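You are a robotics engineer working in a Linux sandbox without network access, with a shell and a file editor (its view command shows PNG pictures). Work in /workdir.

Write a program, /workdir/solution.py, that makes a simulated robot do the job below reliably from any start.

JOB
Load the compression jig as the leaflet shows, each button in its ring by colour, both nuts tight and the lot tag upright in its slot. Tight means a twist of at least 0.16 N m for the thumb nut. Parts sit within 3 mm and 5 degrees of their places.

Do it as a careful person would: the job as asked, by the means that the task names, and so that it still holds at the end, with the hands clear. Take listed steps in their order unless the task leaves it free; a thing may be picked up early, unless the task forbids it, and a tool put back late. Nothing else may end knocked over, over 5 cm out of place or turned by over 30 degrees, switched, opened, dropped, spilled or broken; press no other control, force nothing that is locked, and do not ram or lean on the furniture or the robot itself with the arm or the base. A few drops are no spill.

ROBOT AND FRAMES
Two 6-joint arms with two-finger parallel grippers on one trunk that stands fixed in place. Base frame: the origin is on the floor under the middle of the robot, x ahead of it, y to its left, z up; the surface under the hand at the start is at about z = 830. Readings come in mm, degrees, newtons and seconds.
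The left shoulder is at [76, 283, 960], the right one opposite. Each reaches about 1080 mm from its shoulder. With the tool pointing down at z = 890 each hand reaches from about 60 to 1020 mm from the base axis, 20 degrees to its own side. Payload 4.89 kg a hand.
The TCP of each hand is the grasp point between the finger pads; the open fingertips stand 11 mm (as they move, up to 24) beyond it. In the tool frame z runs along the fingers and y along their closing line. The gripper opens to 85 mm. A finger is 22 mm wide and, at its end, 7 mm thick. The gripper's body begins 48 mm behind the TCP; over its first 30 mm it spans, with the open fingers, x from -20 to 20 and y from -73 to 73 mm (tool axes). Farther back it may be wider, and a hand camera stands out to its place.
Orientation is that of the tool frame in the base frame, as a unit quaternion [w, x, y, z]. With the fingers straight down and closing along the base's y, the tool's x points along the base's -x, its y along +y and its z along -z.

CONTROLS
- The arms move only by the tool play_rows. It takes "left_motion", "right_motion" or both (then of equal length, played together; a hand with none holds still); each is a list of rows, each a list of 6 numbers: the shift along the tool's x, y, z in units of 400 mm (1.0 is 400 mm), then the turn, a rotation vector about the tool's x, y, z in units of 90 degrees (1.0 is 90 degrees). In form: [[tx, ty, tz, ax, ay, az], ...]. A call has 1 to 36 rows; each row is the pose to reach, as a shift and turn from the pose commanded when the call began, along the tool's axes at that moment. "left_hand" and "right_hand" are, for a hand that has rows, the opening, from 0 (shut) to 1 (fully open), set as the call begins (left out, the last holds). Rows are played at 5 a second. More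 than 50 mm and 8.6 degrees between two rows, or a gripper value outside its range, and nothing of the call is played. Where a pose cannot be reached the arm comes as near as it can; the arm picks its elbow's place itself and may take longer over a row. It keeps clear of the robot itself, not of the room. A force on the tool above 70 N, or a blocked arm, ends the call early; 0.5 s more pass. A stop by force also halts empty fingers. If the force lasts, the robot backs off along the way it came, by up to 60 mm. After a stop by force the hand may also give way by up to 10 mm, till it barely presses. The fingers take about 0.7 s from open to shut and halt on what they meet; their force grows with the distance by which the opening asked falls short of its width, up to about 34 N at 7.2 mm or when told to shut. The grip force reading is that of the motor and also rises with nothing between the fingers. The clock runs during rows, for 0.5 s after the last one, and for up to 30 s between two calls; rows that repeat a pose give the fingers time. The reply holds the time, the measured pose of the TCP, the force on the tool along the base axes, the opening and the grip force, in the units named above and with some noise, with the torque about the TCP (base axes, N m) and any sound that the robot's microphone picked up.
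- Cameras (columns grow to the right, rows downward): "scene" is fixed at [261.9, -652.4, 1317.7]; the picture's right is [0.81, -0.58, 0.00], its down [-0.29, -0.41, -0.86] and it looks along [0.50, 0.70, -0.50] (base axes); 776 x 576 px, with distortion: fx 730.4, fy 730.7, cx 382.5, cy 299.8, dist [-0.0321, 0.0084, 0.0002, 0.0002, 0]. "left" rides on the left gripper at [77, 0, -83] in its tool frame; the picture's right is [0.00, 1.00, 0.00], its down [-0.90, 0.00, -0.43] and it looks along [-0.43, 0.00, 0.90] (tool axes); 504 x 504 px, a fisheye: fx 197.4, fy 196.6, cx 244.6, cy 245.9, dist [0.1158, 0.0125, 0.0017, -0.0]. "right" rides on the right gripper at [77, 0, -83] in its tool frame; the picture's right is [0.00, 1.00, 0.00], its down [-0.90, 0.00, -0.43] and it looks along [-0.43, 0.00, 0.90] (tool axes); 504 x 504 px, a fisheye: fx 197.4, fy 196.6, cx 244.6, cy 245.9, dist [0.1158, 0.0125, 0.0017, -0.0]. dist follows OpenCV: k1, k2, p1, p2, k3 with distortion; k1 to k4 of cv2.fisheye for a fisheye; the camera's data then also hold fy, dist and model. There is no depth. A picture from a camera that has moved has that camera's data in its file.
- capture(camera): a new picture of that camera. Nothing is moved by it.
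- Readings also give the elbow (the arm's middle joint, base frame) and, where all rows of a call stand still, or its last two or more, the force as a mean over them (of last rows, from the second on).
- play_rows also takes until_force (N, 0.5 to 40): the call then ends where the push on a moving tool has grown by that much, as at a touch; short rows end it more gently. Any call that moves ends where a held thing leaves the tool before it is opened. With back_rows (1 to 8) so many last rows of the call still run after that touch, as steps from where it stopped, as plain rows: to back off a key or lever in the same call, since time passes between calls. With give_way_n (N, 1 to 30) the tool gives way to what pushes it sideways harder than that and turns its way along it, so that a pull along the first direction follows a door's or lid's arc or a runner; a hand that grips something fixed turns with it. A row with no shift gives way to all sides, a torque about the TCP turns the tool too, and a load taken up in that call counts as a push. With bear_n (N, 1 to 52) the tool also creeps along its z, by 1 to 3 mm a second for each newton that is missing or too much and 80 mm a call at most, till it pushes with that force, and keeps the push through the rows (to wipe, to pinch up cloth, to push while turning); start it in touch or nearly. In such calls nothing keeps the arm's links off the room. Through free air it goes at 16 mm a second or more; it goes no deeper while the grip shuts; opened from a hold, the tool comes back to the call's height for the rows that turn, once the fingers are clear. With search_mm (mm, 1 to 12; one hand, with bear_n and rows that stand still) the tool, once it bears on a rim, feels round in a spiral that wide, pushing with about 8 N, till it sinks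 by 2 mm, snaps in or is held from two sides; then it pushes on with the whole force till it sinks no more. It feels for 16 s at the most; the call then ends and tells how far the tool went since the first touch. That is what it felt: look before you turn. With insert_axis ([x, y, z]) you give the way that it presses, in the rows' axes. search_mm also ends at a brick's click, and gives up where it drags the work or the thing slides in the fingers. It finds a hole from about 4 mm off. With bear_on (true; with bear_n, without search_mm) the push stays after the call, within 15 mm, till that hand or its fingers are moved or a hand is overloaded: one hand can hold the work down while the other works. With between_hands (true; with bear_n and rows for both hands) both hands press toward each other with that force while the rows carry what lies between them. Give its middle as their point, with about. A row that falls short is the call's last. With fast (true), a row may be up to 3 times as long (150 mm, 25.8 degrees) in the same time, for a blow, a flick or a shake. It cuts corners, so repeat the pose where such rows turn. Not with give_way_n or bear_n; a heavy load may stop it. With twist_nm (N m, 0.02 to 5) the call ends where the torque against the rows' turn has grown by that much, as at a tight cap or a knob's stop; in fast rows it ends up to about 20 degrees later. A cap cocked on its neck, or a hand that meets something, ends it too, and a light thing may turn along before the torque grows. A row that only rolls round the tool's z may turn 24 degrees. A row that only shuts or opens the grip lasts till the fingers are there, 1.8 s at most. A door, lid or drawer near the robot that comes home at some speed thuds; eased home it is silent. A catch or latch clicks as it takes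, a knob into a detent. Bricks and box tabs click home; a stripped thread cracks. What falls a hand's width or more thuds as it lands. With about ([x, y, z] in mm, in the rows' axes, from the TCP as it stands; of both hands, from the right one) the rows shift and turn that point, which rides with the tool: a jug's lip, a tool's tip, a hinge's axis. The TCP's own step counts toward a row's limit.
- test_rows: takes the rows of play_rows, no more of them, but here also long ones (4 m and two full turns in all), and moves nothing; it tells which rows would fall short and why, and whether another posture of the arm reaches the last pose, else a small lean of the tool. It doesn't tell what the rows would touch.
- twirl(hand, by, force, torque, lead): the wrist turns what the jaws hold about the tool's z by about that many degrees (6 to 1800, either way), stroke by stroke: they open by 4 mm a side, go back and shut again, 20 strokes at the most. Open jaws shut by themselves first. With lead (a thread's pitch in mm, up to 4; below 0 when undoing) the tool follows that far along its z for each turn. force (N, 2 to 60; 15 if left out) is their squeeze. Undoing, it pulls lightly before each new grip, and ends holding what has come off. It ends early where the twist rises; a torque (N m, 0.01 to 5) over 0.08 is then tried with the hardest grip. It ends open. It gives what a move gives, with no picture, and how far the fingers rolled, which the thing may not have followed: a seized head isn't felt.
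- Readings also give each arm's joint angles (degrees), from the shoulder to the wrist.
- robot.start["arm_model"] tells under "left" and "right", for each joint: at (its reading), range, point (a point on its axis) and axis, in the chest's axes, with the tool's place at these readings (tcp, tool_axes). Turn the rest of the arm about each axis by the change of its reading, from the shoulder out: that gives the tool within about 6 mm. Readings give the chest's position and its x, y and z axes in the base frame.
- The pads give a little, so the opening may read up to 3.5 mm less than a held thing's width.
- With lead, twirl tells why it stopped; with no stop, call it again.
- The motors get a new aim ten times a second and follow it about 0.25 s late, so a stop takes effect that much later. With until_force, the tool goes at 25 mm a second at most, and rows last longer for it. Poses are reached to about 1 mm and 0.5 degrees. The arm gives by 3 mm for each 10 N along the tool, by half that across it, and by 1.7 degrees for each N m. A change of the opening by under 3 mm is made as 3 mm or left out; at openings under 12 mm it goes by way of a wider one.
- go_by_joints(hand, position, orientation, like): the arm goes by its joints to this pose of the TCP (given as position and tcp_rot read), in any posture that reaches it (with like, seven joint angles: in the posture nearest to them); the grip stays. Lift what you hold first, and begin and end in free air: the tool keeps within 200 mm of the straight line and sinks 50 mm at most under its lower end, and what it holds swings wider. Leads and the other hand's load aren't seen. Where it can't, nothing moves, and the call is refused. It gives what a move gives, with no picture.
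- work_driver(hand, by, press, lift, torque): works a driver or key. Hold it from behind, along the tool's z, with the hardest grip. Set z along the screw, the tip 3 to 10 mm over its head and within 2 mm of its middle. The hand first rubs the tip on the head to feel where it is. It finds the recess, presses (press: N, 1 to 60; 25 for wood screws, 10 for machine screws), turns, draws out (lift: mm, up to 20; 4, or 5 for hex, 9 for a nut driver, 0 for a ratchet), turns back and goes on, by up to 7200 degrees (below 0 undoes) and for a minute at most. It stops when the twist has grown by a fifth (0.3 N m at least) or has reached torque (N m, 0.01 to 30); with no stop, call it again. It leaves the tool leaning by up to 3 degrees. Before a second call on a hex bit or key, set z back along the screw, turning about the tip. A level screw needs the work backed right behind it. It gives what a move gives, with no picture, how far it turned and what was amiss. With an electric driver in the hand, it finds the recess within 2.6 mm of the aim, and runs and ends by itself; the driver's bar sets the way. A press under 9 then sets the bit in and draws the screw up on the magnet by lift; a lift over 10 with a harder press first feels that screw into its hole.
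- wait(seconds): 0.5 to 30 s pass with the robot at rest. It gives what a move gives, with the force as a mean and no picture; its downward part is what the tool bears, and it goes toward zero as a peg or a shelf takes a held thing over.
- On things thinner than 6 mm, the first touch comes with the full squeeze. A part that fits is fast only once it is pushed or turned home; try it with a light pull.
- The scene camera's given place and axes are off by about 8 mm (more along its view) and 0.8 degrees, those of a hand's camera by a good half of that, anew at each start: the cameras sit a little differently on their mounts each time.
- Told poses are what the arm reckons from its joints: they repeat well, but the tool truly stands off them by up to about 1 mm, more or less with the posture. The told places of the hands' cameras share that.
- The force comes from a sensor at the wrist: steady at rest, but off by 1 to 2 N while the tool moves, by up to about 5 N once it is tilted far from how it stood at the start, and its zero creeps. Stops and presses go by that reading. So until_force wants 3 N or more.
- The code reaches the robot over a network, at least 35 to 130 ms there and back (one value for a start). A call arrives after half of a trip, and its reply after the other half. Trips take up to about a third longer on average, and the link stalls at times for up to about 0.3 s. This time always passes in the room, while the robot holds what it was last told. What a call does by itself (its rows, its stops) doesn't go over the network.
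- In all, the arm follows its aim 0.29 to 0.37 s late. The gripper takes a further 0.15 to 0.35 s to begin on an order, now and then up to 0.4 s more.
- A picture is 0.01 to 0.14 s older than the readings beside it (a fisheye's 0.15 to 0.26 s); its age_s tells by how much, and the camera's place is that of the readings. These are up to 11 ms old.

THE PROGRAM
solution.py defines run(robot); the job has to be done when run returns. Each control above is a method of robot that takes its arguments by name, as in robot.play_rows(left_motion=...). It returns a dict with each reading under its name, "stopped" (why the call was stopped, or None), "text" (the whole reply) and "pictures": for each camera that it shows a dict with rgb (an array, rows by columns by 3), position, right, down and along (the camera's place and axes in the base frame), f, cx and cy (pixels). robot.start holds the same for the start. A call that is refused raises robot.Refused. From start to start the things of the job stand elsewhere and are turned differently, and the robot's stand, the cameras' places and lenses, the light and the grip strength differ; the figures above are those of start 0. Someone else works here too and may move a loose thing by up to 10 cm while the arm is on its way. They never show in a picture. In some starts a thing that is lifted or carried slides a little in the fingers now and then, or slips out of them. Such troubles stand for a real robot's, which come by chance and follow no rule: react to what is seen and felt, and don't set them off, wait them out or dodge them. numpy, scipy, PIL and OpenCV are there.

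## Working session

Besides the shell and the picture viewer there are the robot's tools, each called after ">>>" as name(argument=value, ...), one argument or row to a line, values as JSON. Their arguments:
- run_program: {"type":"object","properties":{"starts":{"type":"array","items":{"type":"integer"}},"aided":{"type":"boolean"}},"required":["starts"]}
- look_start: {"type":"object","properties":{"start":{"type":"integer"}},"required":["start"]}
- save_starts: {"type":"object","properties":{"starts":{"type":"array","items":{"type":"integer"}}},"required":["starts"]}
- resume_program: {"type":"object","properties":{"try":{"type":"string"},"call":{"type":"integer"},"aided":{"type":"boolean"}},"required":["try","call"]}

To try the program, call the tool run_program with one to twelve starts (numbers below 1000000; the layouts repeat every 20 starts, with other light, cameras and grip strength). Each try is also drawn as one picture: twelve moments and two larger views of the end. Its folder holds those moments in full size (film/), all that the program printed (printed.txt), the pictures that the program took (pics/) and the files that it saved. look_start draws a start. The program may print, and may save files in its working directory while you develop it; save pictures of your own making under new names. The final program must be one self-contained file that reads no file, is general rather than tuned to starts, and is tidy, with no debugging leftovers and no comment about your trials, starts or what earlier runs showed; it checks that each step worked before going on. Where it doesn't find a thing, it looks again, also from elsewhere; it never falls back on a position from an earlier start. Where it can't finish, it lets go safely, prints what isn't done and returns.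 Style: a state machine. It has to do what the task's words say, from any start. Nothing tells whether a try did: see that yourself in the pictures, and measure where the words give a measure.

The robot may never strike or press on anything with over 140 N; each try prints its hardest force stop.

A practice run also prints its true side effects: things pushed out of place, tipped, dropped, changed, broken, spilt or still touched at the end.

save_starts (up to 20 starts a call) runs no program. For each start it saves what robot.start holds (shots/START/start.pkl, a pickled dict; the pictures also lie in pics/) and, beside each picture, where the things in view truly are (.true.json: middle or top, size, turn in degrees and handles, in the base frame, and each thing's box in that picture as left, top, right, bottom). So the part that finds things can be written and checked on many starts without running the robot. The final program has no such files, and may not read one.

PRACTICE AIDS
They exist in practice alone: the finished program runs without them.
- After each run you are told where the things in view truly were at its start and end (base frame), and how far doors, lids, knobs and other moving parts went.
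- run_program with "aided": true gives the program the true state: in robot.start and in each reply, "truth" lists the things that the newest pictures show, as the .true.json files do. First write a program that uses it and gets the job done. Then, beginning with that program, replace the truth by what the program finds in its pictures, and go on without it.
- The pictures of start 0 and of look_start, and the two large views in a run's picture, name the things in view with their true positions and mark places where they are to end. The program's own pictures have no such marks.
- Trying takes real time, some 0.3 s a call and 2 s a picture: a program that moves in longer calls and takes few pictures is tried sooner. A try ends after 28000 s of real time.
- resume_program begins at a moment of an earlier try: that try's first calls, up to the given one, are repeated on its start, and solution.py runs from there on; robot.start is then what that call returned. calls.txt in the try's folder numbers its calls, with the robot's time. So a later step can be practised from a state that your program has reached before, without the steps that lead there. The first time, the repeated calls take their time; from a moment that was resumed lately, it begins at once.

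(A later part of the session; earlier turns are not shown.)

View /workdir/dev/m2.png

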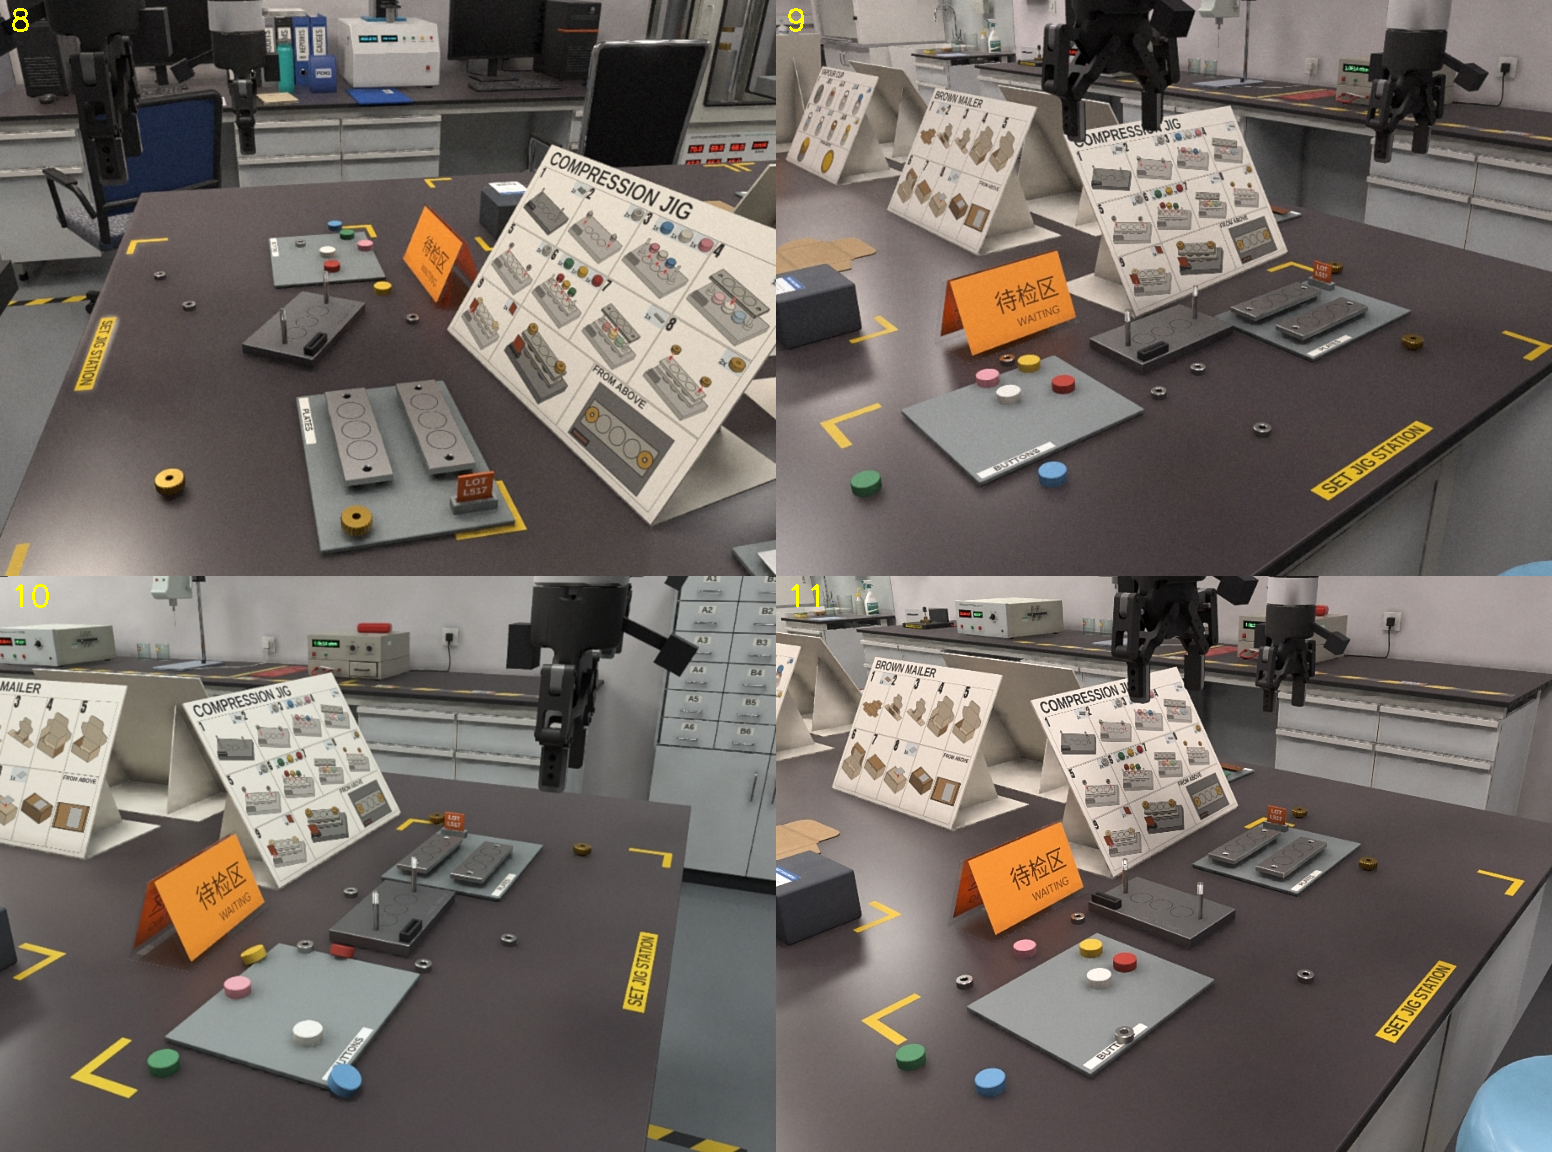

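View /workdir/dev/m3.png

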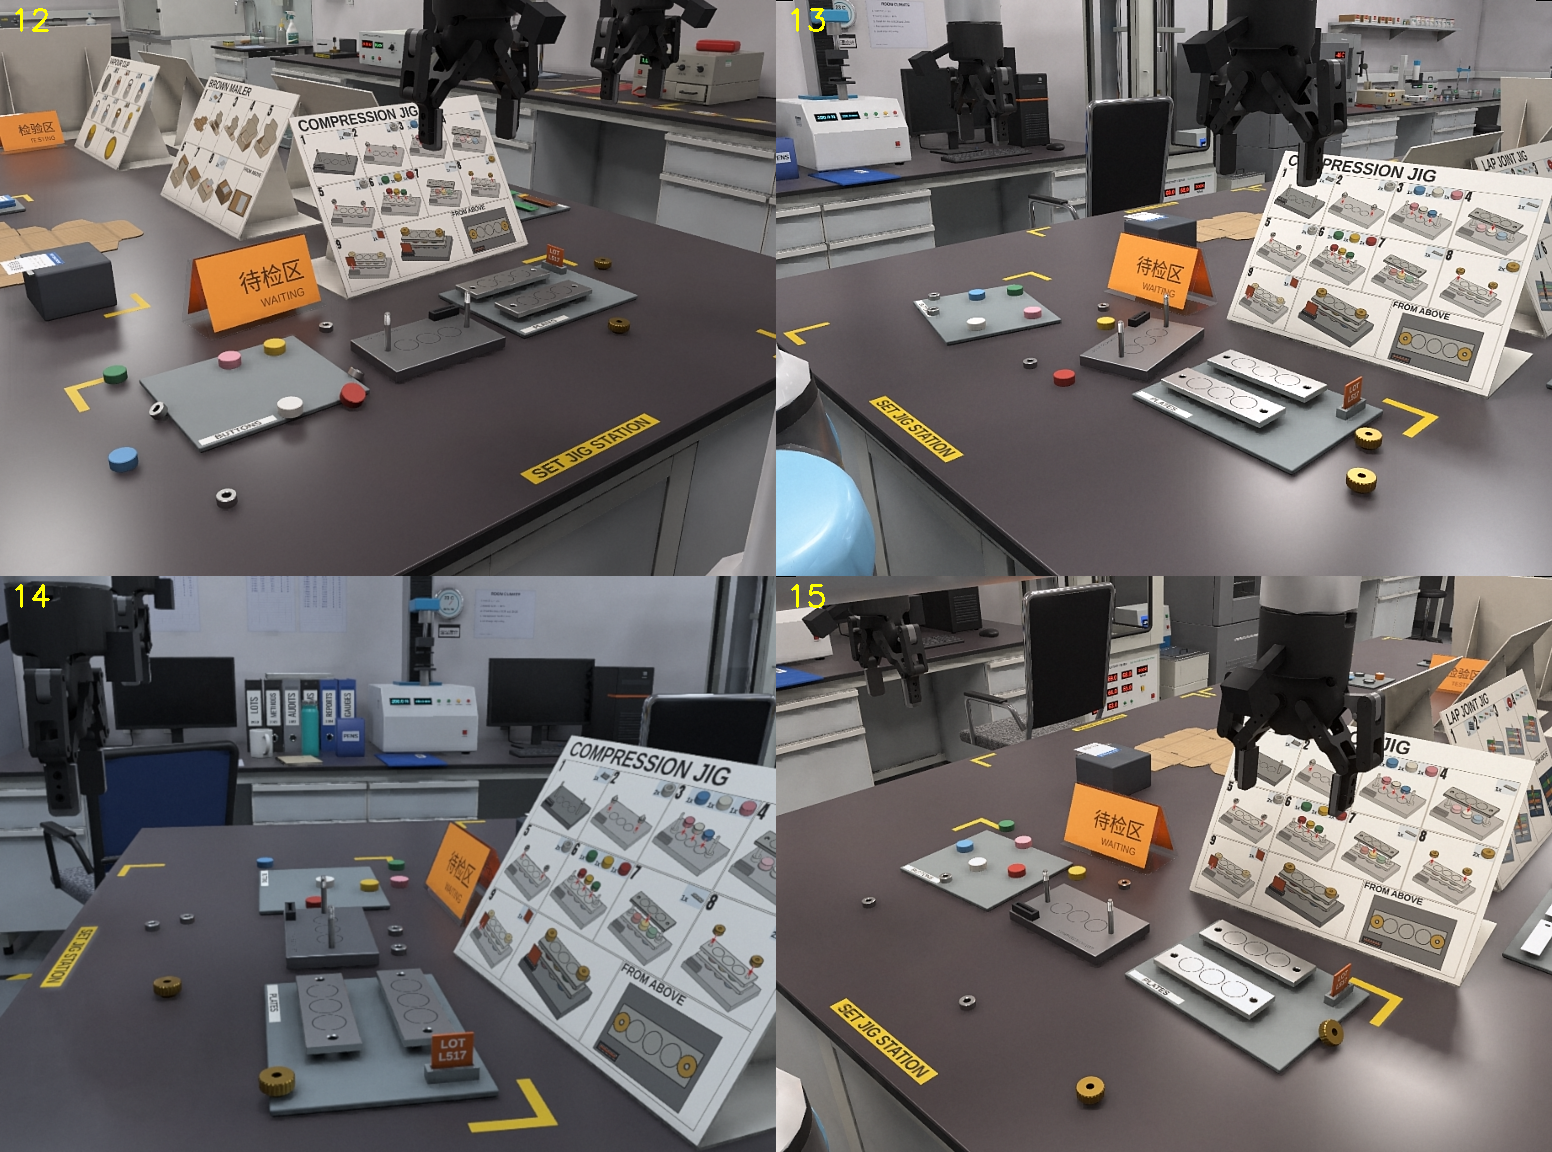

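View /workdir/dev/m4.png

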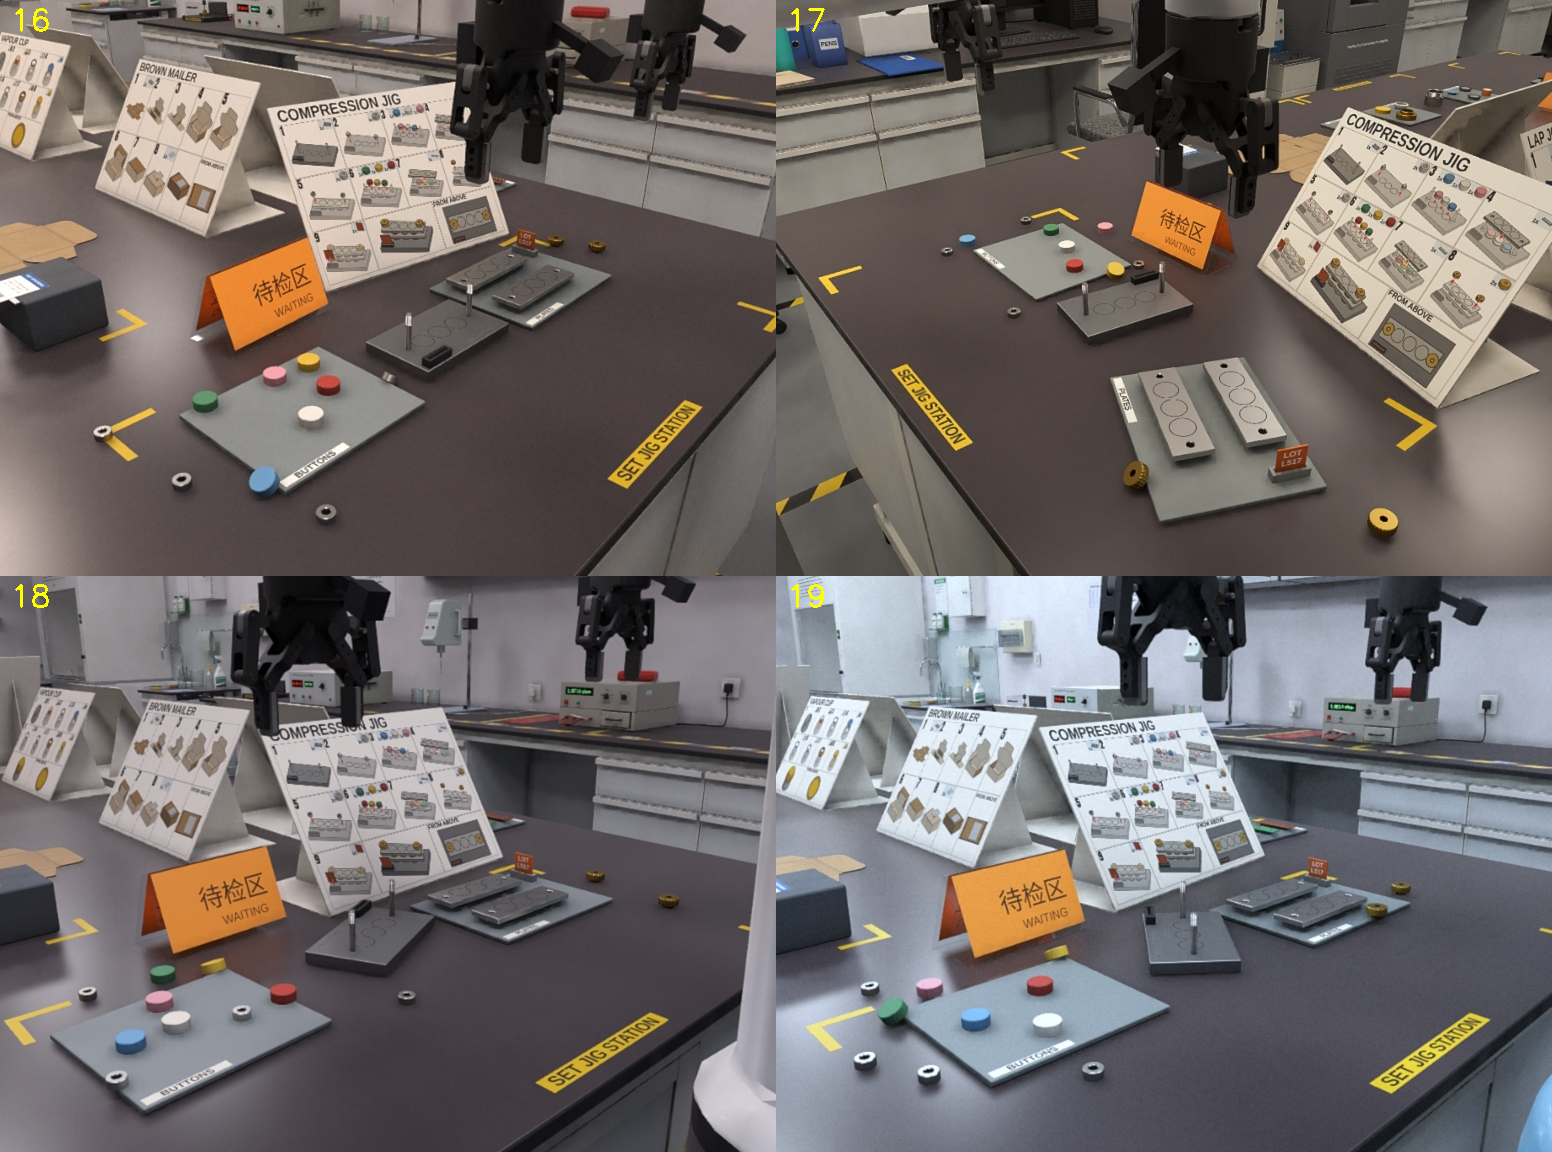

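```bash
cd /workdir
cat > dev/base.py <<'EOF'
import numpy as np, time, pickle, os, sys
from scipy.spatial.transform import Rotation as Rot

def quat_R(q):
    return Rot.from_quat([q[1], q[2], q[3], q[0]]).as_matrix()
def down(yaw=0.0):
    return Rot.from_euler('z', yaw, degrees=True).as_matrix() @ np.diag([-1.0, 1.0, -1.0])
class Arm:
    def __init__(s, robot, name):
        s.robot, s.name = robot, name
        s.update(robot.start)
    def update(s, r):
        s.r = r
        s.p = np.array(r[s.name + '_position'], float)
        s.R = quat_R(r[s.name + '_tcp_rot'])
    def rows(s, p, R, step=40, astep=8):
        d = s.R.T @ (np.array(p, float) - s.p)
        w = Rot.from_matrix(s.R.T @ R).as_rotvec(degrees=True)
        n = int(max(1, np.ceil(np.linalg.norm(d) / step), np.ceil(np.linalg.norm(w) / astep)))
        return [list(d * k / n / 400) + list(w * k / n / 90) for k in range(1, n + 1)]
    def go(s, p, R=None, hand=None, step=40, hold=0, **kw):
        rows = s.rows(p, s.R if R is None else R, step)
        rows += [rows[-1]] * hold
        a = {s.name + '_motion': rows}
        if hand is not None: a[s.name + '_hand'] = hand
        t = time.time()
        r = s.robot.play_rows(**a, **kw)
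        s.update(r)
        print('go', s.name, np.round(p, 1), '->', s.p, 'F', r[s.name + '_contact_force'], 'w', r[s.name + '_grip_width'], r['stopped'], 't', r['t'], 'real %.1f' % (time.time() - t), list(r.get('pictures', {})))
        return r
EOF
cat dev/base.py > solution.py; cat >> solution.py <<'EOF'

def run(robot):
    print(os.getcwd(), sys.version, os.cpu_count())
    L = Arm(robot, 'left'); Rr = Arm(robot, 'right')
    T = robot.start['truth']
    print(type(T), T if not isinstance(T, list) else T[:2])
    log = []
    def cap(c):
        t = time.time()
        r = robot.capture(camera=c)
        print('cap real %.1f' % (time.time() - t), r['t'])
        log.append((c, r))
        return r
    r = L.go([640, 200, 1050], down(0)); print(r['text']); print(r.keys())
    r = cap('left'); print(r['text']); print(r.keys())
    L.go([764, 113, 1000], down(0), hold=2); cap('left')
    L.go([764, 113, 930], down(0), hold=2); cap('left'); cap('scene')
    L.go([764, 113, 930], down(81), hold=2); cap('left')
    L.go([764, 113, 930], down(-10), hold=2)
    L.go([764, 113, 930], down(-99), hold=2); cap('left')
    L.go([700, 123, 920], down(-9), hold=2, hand=0.25); cap('left')
    L.go([626, 126, 920], down(0), hold=2, hand=0.5); cap('left')
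    L.go([626, 126, 870], down(0), hold=2, hand=0.5); cap('left')
    L.go([626, 126, 950], down(0), hold=2, hand=1)
    L.go([712, 276, 900], down(0), hold=2, hand=1); cap('left')
    L.go([600, 340, 1090], down(0), hold=2, hand=0); cap('left')
    Rr.go([703, -87, 930], down(0), hold=2); cap('right')
    Rr.go([795, -215, 920], down(0), hold=2); cap('right')
    Rr.go([795, -215, 920], down(80), hold=2); cap('right')
    Rr.go([677, -308, 920], down(0), hold=2)
    Rr.go([677, -308, 870], down(0), hold=2); cap('right')
    Rr.go([600, -250, 1100], down(0), hold=2); cap('right')
    print(robot.test_rows(right_motion=Rr.rows([828, 187, 900], down(0))))
    pickle.dump(log, open('log.pkl', 'wb'))
EOF
```

```text
(no output)
```

>>> run_program(
  starts=[0],
  aided=true,
)

```text
start 0: the program crashed; ended at 2 s after 2 calls; force stops 0; side effects: none; picture: runs/002_start0/film.png
truly, at the start (base frame, mm): compression jig middle [764.0, 113.0, 865.0], turned 171.0 degrees; steel spacer middle [878.0, 507.0, 835.0], turned 15.0 degrees; steel spacer middle [579.0, 216.0, 835.0], turned 25.0 degrees; test button middle [792.0, 414.0, 844.0], turned -121.0 degrees; test button middle [718.0, 396.0, 844.0], turned -78.0 degrees; test button middle [618.0, 437.0, 844.0], turned -105.0 degrees; platen middle [703.0, -87.0, 850.0], turned -92.0 degrees; steel spacer middle [626.0, 126.0, 835.0], turned -8.0 degrees; steel spacer middle [637.0, 181.0, 835.0], turned 152.0 degrees; test button middle [712.0, 276.0, 842.0], turned -163.0 degrees; test button middle [849.0, 331.0, 836.0], turned 19.0 degrees; test button middle [760.0, 471.0, 844.0], turned -78.0 degrees; platen middle [791.0, -89.0, 850.0], turned -92.0 degrees; lot tag middle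 [795.0, -215.0, 859.0], turned -2.0 degrees; thumb nut middle [541.0, -285.0, 838.0], turned -32.0 degrees; thumb nut middle [677.0, -308.0, 838.0], turned -74.0 degrees
truly, at the end (base frame, mm): compression jig middle [764.0, 113.0, 865.0], turned 171.0 degrees; steel spacer middle [878.0, 507.0, 835.0], turned 15.0 degrees; steel spacer middle [579.0, 216.0, 835.0], turned 25.0 degrees; test button middle [792.0, 414.0, 844.0], turned -121.0 degrees; test button middle [718.0, 396.0, 844.0], turned -78.0 degrees; test button middle [618.0, 437.0, 844.0], turned -105.0 degrees; platen middle [703.0, -87.0, 850.0], turned -92.0 degrees; steel spacer middle [626.0, 126.0, 835.0], turned -8.0 degrees; steel spacer middle [637.0, 181.0, 835.0], turned 152.0 degrees; test button middle [712.0, 276.0, 842.0], turned -163.0 degrees; test button middle [849.0, 331.0, 836.0], turned 19.0 degrees; test button middle [760.0, 471.0, 844.0], turned -78.0 degrees; platen middle [791.0, -89.0, 850.0], turned -92.0 degrees; lot tag middle [795.0, -215.0, 859.0], turned -2.0 degrees; thumb nut middle [541.0, -285.0, 838.0], turned -32.0 degrees; thumb nut middle [677.0, -308.0, 838.0], turned -74.0 degrees
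/workdir/runs/002_start0 3.13.15 (main, Aug  5 2026, 12:25:43) [GCC 15.3.0] 2
<class 'list'> [{'name': 'compression jig', 'centre': [764.0, 113.0, 865.0], 'size': [180.0, 110.0, 71.0], 'yaw': 171.0, 'tilt': 0, 'foot_top_z': [830.0, 901.0]}, {'name': 'steel spacer', 'centre': [878.0, 507.0, 835.0], 'size': [20.0, 20.0, 9.0], 'yaw': 15.0, 'tilt': 0, 'foot_top_z': [830.0, 839.0]}]
go left [ 640  200 1050] -> [ 639.6  199.7 1049.8] F [0.5, -0.8, -0.4] w 85.3 None t 1.7 real 0.5 []
t: 1.7
left_position: [639.6, 199.7, 1049.8]
left_tcp_rot: [-0.002, 0.001, 1.0, 0.001]
left_contact_force: [0.5, -0.8, -0.4]
left_moment: [0.12, 0.06, -0.01]
left_grip_width: 85.3
left_grip_force: 0.0
left_joint angles: [8.4, 16.6, 0.0, 84.4, 100.8, 90.1, 8.3]
left_elbow: [179.1, 395.1, 1366.9]
right_position: [514.9, -220.6, 1177.4]
right_tcp_rot: [0.0, 0.0, 1.0, 0.0]
right_contact_force: [-0.3, -0.3, 0.1]
right_moment: [0.03, -0.05, -0.02]
right_grip_width: 85.3
right_grip_force: 0.1
right_joint angles: [8.0, -1.6, 0.0, 86.6, 85.0, 90.0, 8.0]
right_elbow: [47.1, -415.0, 1384.9]
left joints allow a turn about the tool's z of: [180.0, -160.0]
chest position: [0.1, -0.1, 960.0]
chest axes: [[1.0, -0.0001, 0.0], [0.0001, 1.0, 0.0], [0.0, 0.0, 1.0]]
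dict_keys(['stopped', 'text', 't', 'left_position', 'left_tcp_rot', 'left_contact_force', 'left_moment', 'left_grip_width', 'left_grip_force', 'left_joint angles', 'left_elbow', 'right_position', 'right_tcp_rot', 'right_contact_force', 'right_moment', 'right_grip_width', 'right_grip_force', 'right_joint angles', 'right_elbow', "left joints allow a turn about the tool's z of", 'chest position', 'chest axes', 'truth', 'pictures'])
Traceback (most recent call last):
  File "solution.py", line 45, in run
    r = cap('left'); print(r['text']); print(r.keys())
  File "solution.py", line 41, in cap
    print('cap real %.1f' % (time.time() - t), r['t'])
                                               ~^^^^^
KeyError: 't'
```

```bash
cd /workdir; sed -i "s/print('cap real %.1f' % (time.time() - t), r\['t'\])/print('cap real %.1f' % (time.time() - t))/; s/log.append((c, r))/log.append((c, r, L.r, Rr.r))/; s/; print(type(T).*//" solution.py; sed -i "/print(type(T)/d; s/; print(r\['text'\]); print(r.keys())$/; print(r.keys())/" solution.py
```

```text
(no output)
```

>>> run_program(
  starts=[0],
)

```text
start 0: the program crashed; ended at 0 s after 0 calls; force stops 0; side effects: none; picture: runs/003_start0/film.png
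truly, at the start (base frame, mm): compression jig middle [764.0, 113.0, 865.0], turned 171.0 degrees; steel spacer middle [878.0, 507.0, 835.0], turned 15.0 degrees; steel spacer middle [579.0, 216.0, 835.0], turned 25.0 degrees; test button middle [792.0, 414.0, 844.0], turned -121.0 degrees; test button middle [718.0, 396.0, 844.0], turned -78.0 degrees; test button middle [618.0, 437.0, 844.0], turned -105.0 degrees; platen middle [703.0, -87.0, 850.0], turned -92.0 degrees; steel spacer middle [626.0, 126.0, 835.0], turned -8.0 degrees; steel spacer middle [637.0, 181.0, 835.0], turned 152.0 degrees; test button middle [712.0, 276.0, 842.0], turned -163.0 degrees; test button middle [849.0, 331.0, 836.0], turned 19.0 degrees; test button middle [760.0, 471.0, 844.0], turned -78.0 degrees; platen middle [791.0, -89.0, 850.0], turned -92.0 degrees; lot tag middle [795.0, -215.0, 859.0], turned -2.0 degrees; thumb nut middle [541.0, -285.0, 838.0], turned -32.0 degrees; thumb nut middle [677.0, -308.0, 838.0], turned -74.0 degrees
truly, at the end (base frame, mm): compression jig middle [764.0, 113.0, 865.0], turned 171.0 degrees; steel spacer middle [878.0, 507.0, 835.0], turned 15.0 degrees; steel spacer middle [579.0, 216.0, 835.0], turned 25.0 degrees; test button middle [792.0, 414.0, 844.0], turned -121.0 degrees; test button middle [718.0, 396.0, 844.0], turned -78.0 degrees; test button middle [618.0, 437.0, 844.0], turned -105.0 degrees; platen middle [703.0, -87.0, 850.0], turned -92.0 degrees; steel spacer middle [626.0, 126.0, 835.0], turned -8.0 degrees; steel spacer middle [637.0, 181.0, 835.0], turned 152.0 degrees; test button middle [712.0, 276.0, 842.0], turned -163.0 degrees; test button middle [849.0, 331.0, 836.0], turned 19.0 degrees; test button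 middle [760.0, 471.0, 844.0], turned -78.0 degrees; platen middle [791.0, -89.0, 850.0], turned -92.0 degrees; lot tag middle [795.0, -215.0, 859.0], turned -2.0 degrees; thumb nut middle [541.0, -285.0, 838.0], turned -32.0 degrees; thumb nut middle [677.0, -308.0, 838.0], turned -74.0 degrees
/workdir/runs/003_start0 3.13.15 (main, Aug  5 2026, 12:25:43) [GCC 15.3.0] 2
Traceback (most recent call last):
  File "solution.py", line 35, in run
    T = robot.start['truth']
        ~~~~~~~~~~~^^^^^^^^^
KeyError: 'truth'
```

>>> run_program(
  starts=[0],
  aided=true,
)

```text
start 0: the program ran to its end; ended at 45 s after 35 calls; force stops 0; side effects: none; picture: runs/004_start0/film.png
truly, at the start (base frame, mm): compression jig middle [764.0, 113.0, 865.0], turned 171.0 degrees; steel spacer middle [878.0, 507.0, 835.0], turned 15.0 degrees; steel spacer middle [579.0, 216.0, 835.0], turned 25.0 degrees; test button middle [792.0, 414.0, 844.0], turned -121.0 degrees; test button middle [718.0, 396.0, 844.0], turned -78.0 degrees; test button middle [618.0, 437.0, 844.0], turned -105.0 degrees; platen middle [703.0, -87.0, 850.0], turned -92.0 degrees; steel spacer middle [626.0, 126.0, 835.0], turned -8.0 degrees; steel spacer middle [637.0, 181.0, 835.0], turned 152.0 degrees; test button middle [712.0, 276.0, 842.0], turned -163.0 degrees; test button middle [849.0, 331.0, 836.0], turned 19.0 degrees; test button middle [760.0, 471.0, 844.0], turned -78.0 degrees; platen middle [791.0, -89.0, 850.0], turned -92.0 degrees; lot tag middle [795.0, -215.0, 859.0], turned -2.0 degrees; thumb nut middle [541.0, -285.0, 838.0], turned -32.0 degrees; thumb nut middle [677.0, -308.0, 838.0], turned -74.0 degrees
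truly, at the end (base frame, mm): compression jig middle [764.0, 113.0, 865.0], turned 171.0 degrees; steel spacer middle [878.0, 507.0, 835.0], turned 15.0 degrees; steel spacer middle [579.0, 216.0, 835.0], turned 25.0 degrees; test button middle [792.0, 414.0, 844.0], turned -121.0 degrees; test button middle [718.0, 396.0, 844.0], turned -78.0 degrees; test button middle [618.0, 437.0, 844.0], turned -105.0 degrees; platen middle [703.0, -87.0, 850.0], turned -92.0 degrees; steel spacer middle [626.0, 126.0, 835.0], turned -8.0 degrees; steel spacer middle [637.0, 181.0, 835.0], turned 152.0 degrees; test button middle [712.0, 276.0, 842.0], turned -163.0 degrees; test button middle [849.0, 331.0, 836.0], turned 19.0 degrees; test button middle [760.0, 471.0, 844.0], turned -78.0 degrees; platen middle [791.0, -89.0, 850.0], turned -92.0 degrees; lot tag middle [795.0, -215.0, 859.0], turned -2.0 degrees; thumb nut middle [541.0, -285.0, 838.0], turned -32.0 degrees; thumb nut middle [677.0, -308.0, 838.0], turned -74.0 degrees
posture reaches the last pose from here)', 'right hand would fall short': 'row 12, 13, 14 (row 12: joint 3 at its end (1 is at the shoulder); short by 20.0 mm and 0.0 degrees; no clear posture reaches the last pose from here)', 'truth': [{'name': 'compression jig', 'centre': [764.0, 113.0, 865.0], 'size': [180.0, 110.0, 71.0], 'yaw': 171.0, 'tilt': 0, 'foot_top_z': [830.0, 901.0]}, {'name': 'steel spacer', 'centre': [878.0, 507.0, 835.0], 'size': [20.0, 20.0, 9.0], 'yaw': 15.0, 'tilt': 0, 'foot_top_z': [830.0, 839.0]}, {'name': 'steel spacer', 'centre': [579.0, 216.0, 835.0], 'size': [20.0, 20.0, 9.0], 'yaw': 25.0, 'tilt': 0, 'foot_top_z': [830.0, 839.0]}, {'name': 'test button', 'centre': [792.0, 414.0, 844.0], 'size': [29.0, 29.0, 12.0], 'yaw':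 -121.0, 'tilt': 0, 'foot_top_z': [838.0, 850.0]}, {'name': 'test button', 'centre': [718.0, 396.0, 844.0], 'size': [29.0, 29.0, 12.0], 'yaw': -78.0, 'tilt': 0, 'foot_top_z': [838.0, 850.0]}, {'name': 'test button', 'centre': [618.0, 437.0, 844.0], 'size': [29.0, 29.0, 12.0], 'yaw': -105.0, 'tilt': 0, 'foot_top_z': [838.0, 850.0]}, {'name': 'platen', 'centre': [703.0, -87.0, 850.0], 'size': [160.0, 50.0, 8.0], 'yaw': -92.0, 'tilt': 0, 'foot_top_z': [846.0, 854.0]}, {'name': 'steel spacer', 'centre': [626.0, 126.0, 835.0], 'size': [20.0, 20.0, 9.0], 'yaw': -8.0, 'tilt': 0, 'foot_top_z': [830.0, 839.0]}, {'name': 'steel spacer', 'centre': [637.0, 181.0, 835.0], 'size': [20.0, 20.0, 9.0], 'yaw': 152.0, 'tilt': 0, 'foot_top_z': [830.0, 839.0]}, {'name': 'test button', 'centre': [712.0, 276.0, 842.0], 'size': [29.0, 29.0, 12.0], 'yaw': -163.0, 'tilt': 29, 'foot_top_z': [829.0, 855.0]}, {'name': 'test button', 'centre': [849.0, 331.0, 836.0], 'size': [29.0, 29.0, 12.0], 'yaw': 19.0, 'tilt': 0, 'foot_top_z': [830.0, 842.0]}, {'name': 'test button', 'centre': [760.0, 471.0, 844.0], 'size': [29.0, 29.0, 12.0], 'yaw': -78.0, 'tilt': 0, 'foot_top_z': [838.0, 850.0]}, {'name': 'platen', 'centre': [791.0, -89.0, 850.0], 'size': [160.0, 50.0, 8.0], 'yaw': -92.0, 'tilt': 0, 'foot_top_z': [846.0, 854.0]}, {'name': 'lot tag', 'centre': [795.0, -215.0, 859.0], 'size': [36.0, 2.0, 42.0], 'yaw': -2.0, 'tilt': 0, 'foot_top_z': [838.0, 880.0]}, {'name': 'thumb nut', 'centre': [541.0, -285.0, 838.0], 'size': [30.0, 30.0, 16.0], 'yaw': -32.0, 'tilt': 0, 'foot_top_z': [830.0, 846.0]}, {'name': 'thumb nut', 'centre': [677.0, -308.0, 838.0], 'size': [30.0, 30.0, 16.0], 'yaw': -74.0, 'tilt': 0, 'foot_top_z': [830.0, 846.0]}], 'pictures': {}}
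```

```bash
cd /workdir; ls runs/004_start0 runs/004_start0/pics; cut -c1-220 runs/004_start0/printed.txt; python3 -c "
import cv2,glob,numpy as np
fs=sorted(glob.glob('runs/004_start0/pics/*left.png'))
print(fs)
ims=[cv2.imread(f) for f in fs[-9:]]
cv2.imwrite('dev/a.png',np.vstack([np.hstack(ims[i*3:i*3+3]) for i in range(3)]))
"
```

```text
runs/004_start0:
calls.txt
film
film.png
log.pkl
pics
printed.txt
solution.py

runs/004_start0/pics:
000_left.json
000_left.png
000_right.json
000_right.png
000_scene.json
000_scene.png
002_left.json
002_left.png
004_left.json
004_left.png
007_left.json
007_left.png
008_scene.json
008_scene.png
010_left.json
010_left.png
014_left.json
014_left.png
017_left.json
017_left.png
019_left.json
019_left.png
021_left.json
021_left.png
025_left.json
025_left.png
027_left.json
027_left.png
030_right.json
030_right.png
032_right.json
032_right.png
035_right.json
035_right.png
038_right.json
038_right.png
041_right.json
041_right.png
/workdir/runs/004_start0 3.13.15 (main, Aug  5 2026, 12:25:43) [GCC 15.3.0] 2
go left [ 640  200 1050] -> [ 639.3  199.8 1049.6] F [0.4, -0.6, -0.4] w 85.3 None t 1.8 real 0.5 []
dict_keys(['stopped', 'text', 't', 'left_position', 'left_tcp_rot', 'left_contact_force', 'left_moment', 'left_grip_width', 'left_grip_force', 'left_joint angles', 'left_elbow', 'right_position', 'right_tcp_rot', 'right_
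cap real 0.5
dict_keys(['stopped', 'text', 'taken', 'truth', 'pictures'])
go left [ 764  113 1000] -> [ 764.9  113.4 1001.2] F [-0.5, 0.4, 0.0] w 85.3 None t 3.7 real 0.5 []
cap real 0.5
go left [764 113 930] -> [764.4 112.8 930. ] F [0.1, -0.6, 0.5] w 85.3 None t 5.4 real 0.4 []
cap real 0.6
cap real 0.6
go left [764 113 930] -> [764.  113.2 930.1] F [0.2, -0.2, 0.2] w 85.3 None t 8.9 real 0.8 []
cap real 0.5
go left [764 113 930] -> [763.9 113.  929.9] F [0.4, -0.4, 0.4] w 85.3 None t 12.4 real 0.9 []
go left [764 113 930] -> [764.  113.  929.6] F [0.6, -0.2, -0.1] w 85.3 None t 16.0 real 1.1 []
cap real 0.5
go left [700 123 920] -> [700.1 122.9 920.2] F [0.9, 0.3, 0.2] w 20.8 None t 19.6 real 1.0 []
cap real 0.7
go left [626 126 920] -> [626.2 126.4 920.3] F [0.0, 0.4, 0.4] w 42.8 None t 21.1 real 0.4 []
cap real 0.4
go left [626 126 870] -> [625.6 125.7 870.2] F [0.4, 0.4, -0.2] w 42.8 None t 22.7 real 0.4 []
cap real 0.4
go left [626 126 950] -> [626.  125.9 949.7] F [0.1, 0.2, -0.4] w 85.3 None t 24.3 real 0.4 []
go left [712 276 900] -> [711.5 277.  900.3] F [0.4, -0.4, 0.7] w 85.3 None t 26.4 real 0.6 []
cap real 0.6
go left [ 600  340 1090] -> [ 600.3  339.1 1089.8] F [0.3, 0.1, -0.2] w 0.0 None t 28.8 real 0.6 []
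cap real 0.5
go right [703 -87 930] -> [703.  -86.5 929.7] F [-0.7, -0.3, -0.5] w 85.3 None t 31.8 real 0.9 []
cap real 0.7
go right [ 795 -215  920] -> [ 795.2 -215.5  920.1] F [-0.2, 0.0, -0.4] w 85.3 None t 33.8 real 0.6 []
cap real 0.5
go right [ 795 -215  920] -> [ 795.2 -215.2  920.3] F [-0.3, 0.3, -0.1] w 85.3 None t 37.2 real 1.0 []
cap real 0.7
go right [ 677 -308  920] -> [ 677.2 -307.6  919.5] F [-0.3, -0.1, -0.4] w 85.3 None t 40.6 real 1.1 []
go right [ 677 -308  870] -> [ 676.2 -307.9  870.1] F [-0.3, 0.0, 0.2] w 85.3 None t 42.1 real 0.4 []
cap real 0.5
go right [ 600 -250 1100] -> [ 600.3 -249.6 1100.5] F [-0.2, 0.2, -0.5] w 85.3 None t 44.7 real 0.8 []
cap real 0.7
{'stopped': None, 'text': 'right hand would fall short: row 12, 13, 14 (row 12: joint 3 at its end (1 is at the shoulder); short by 20.0 mm and 0.0 degrees; no clear posture reaches the last pose from here)', 'right hand
['runs/004_start0/pics/000_left.png', 'runs/004_start0/pics/002_left.png', 'runs/004_start0/pics/004_left.png', 'runs/004_start0/pics/007_left.png', 'runs/004_start0/pics/010_left.png', 'runs/004_start0/pics/014_left.png', 'runs/004_start0/pics/017_left.png', 'runs/004_start0/pics/019_left.png', 'runs/004_start0/pics/021_left.png', 'runs/004_start0/pics/025_left.png', 'runs/004_start0/pics/027_left.png']
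```

View /workdir/dev/a.png

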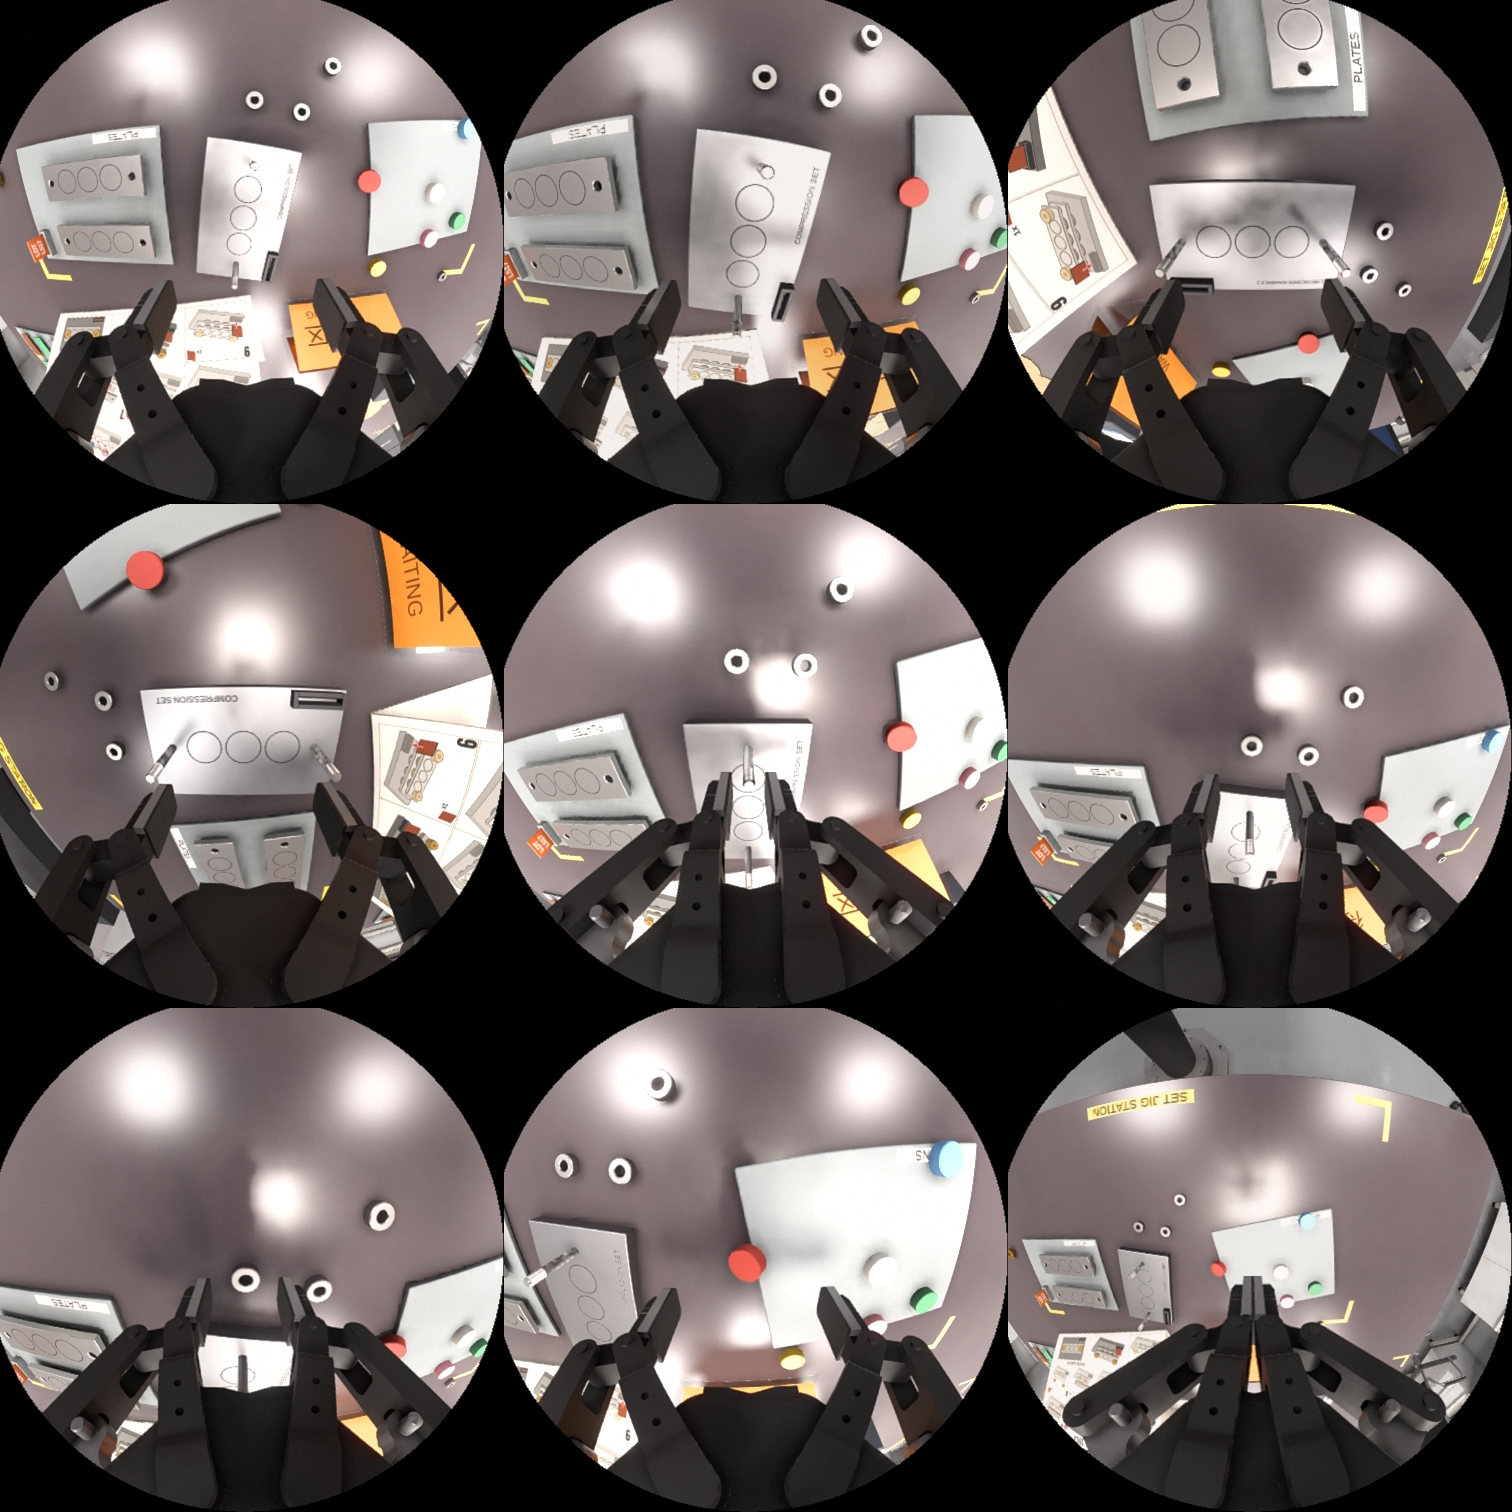

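```bash
cd /workdir; python3 -c "
import cv2,glob,numpy as np
P='runs/004_start0/pics/'
def z(f,x,y,w,h,s):
    return cv2.resize(cv2.imread(P+f)[y:y+h,x:x+w],None,fx=s,fy=s,interpolation=cv2.INTER_CUBIC)
a=z('014_left.png',120,160,250,150,4)
b=z('017_left.png',185,210,125,150,4)
c=z('032_right.png',185,180,125,150,4)
d=z('035_right.png',185,180,125,150,4)
e=z('038_right.png',185,200,125,150,4)
cv2.imwrite('dev/a.png',np.vstack([np.hstack([a,b]),np.hstack([c,d,e])]))
"
```

```text
(no output)
```

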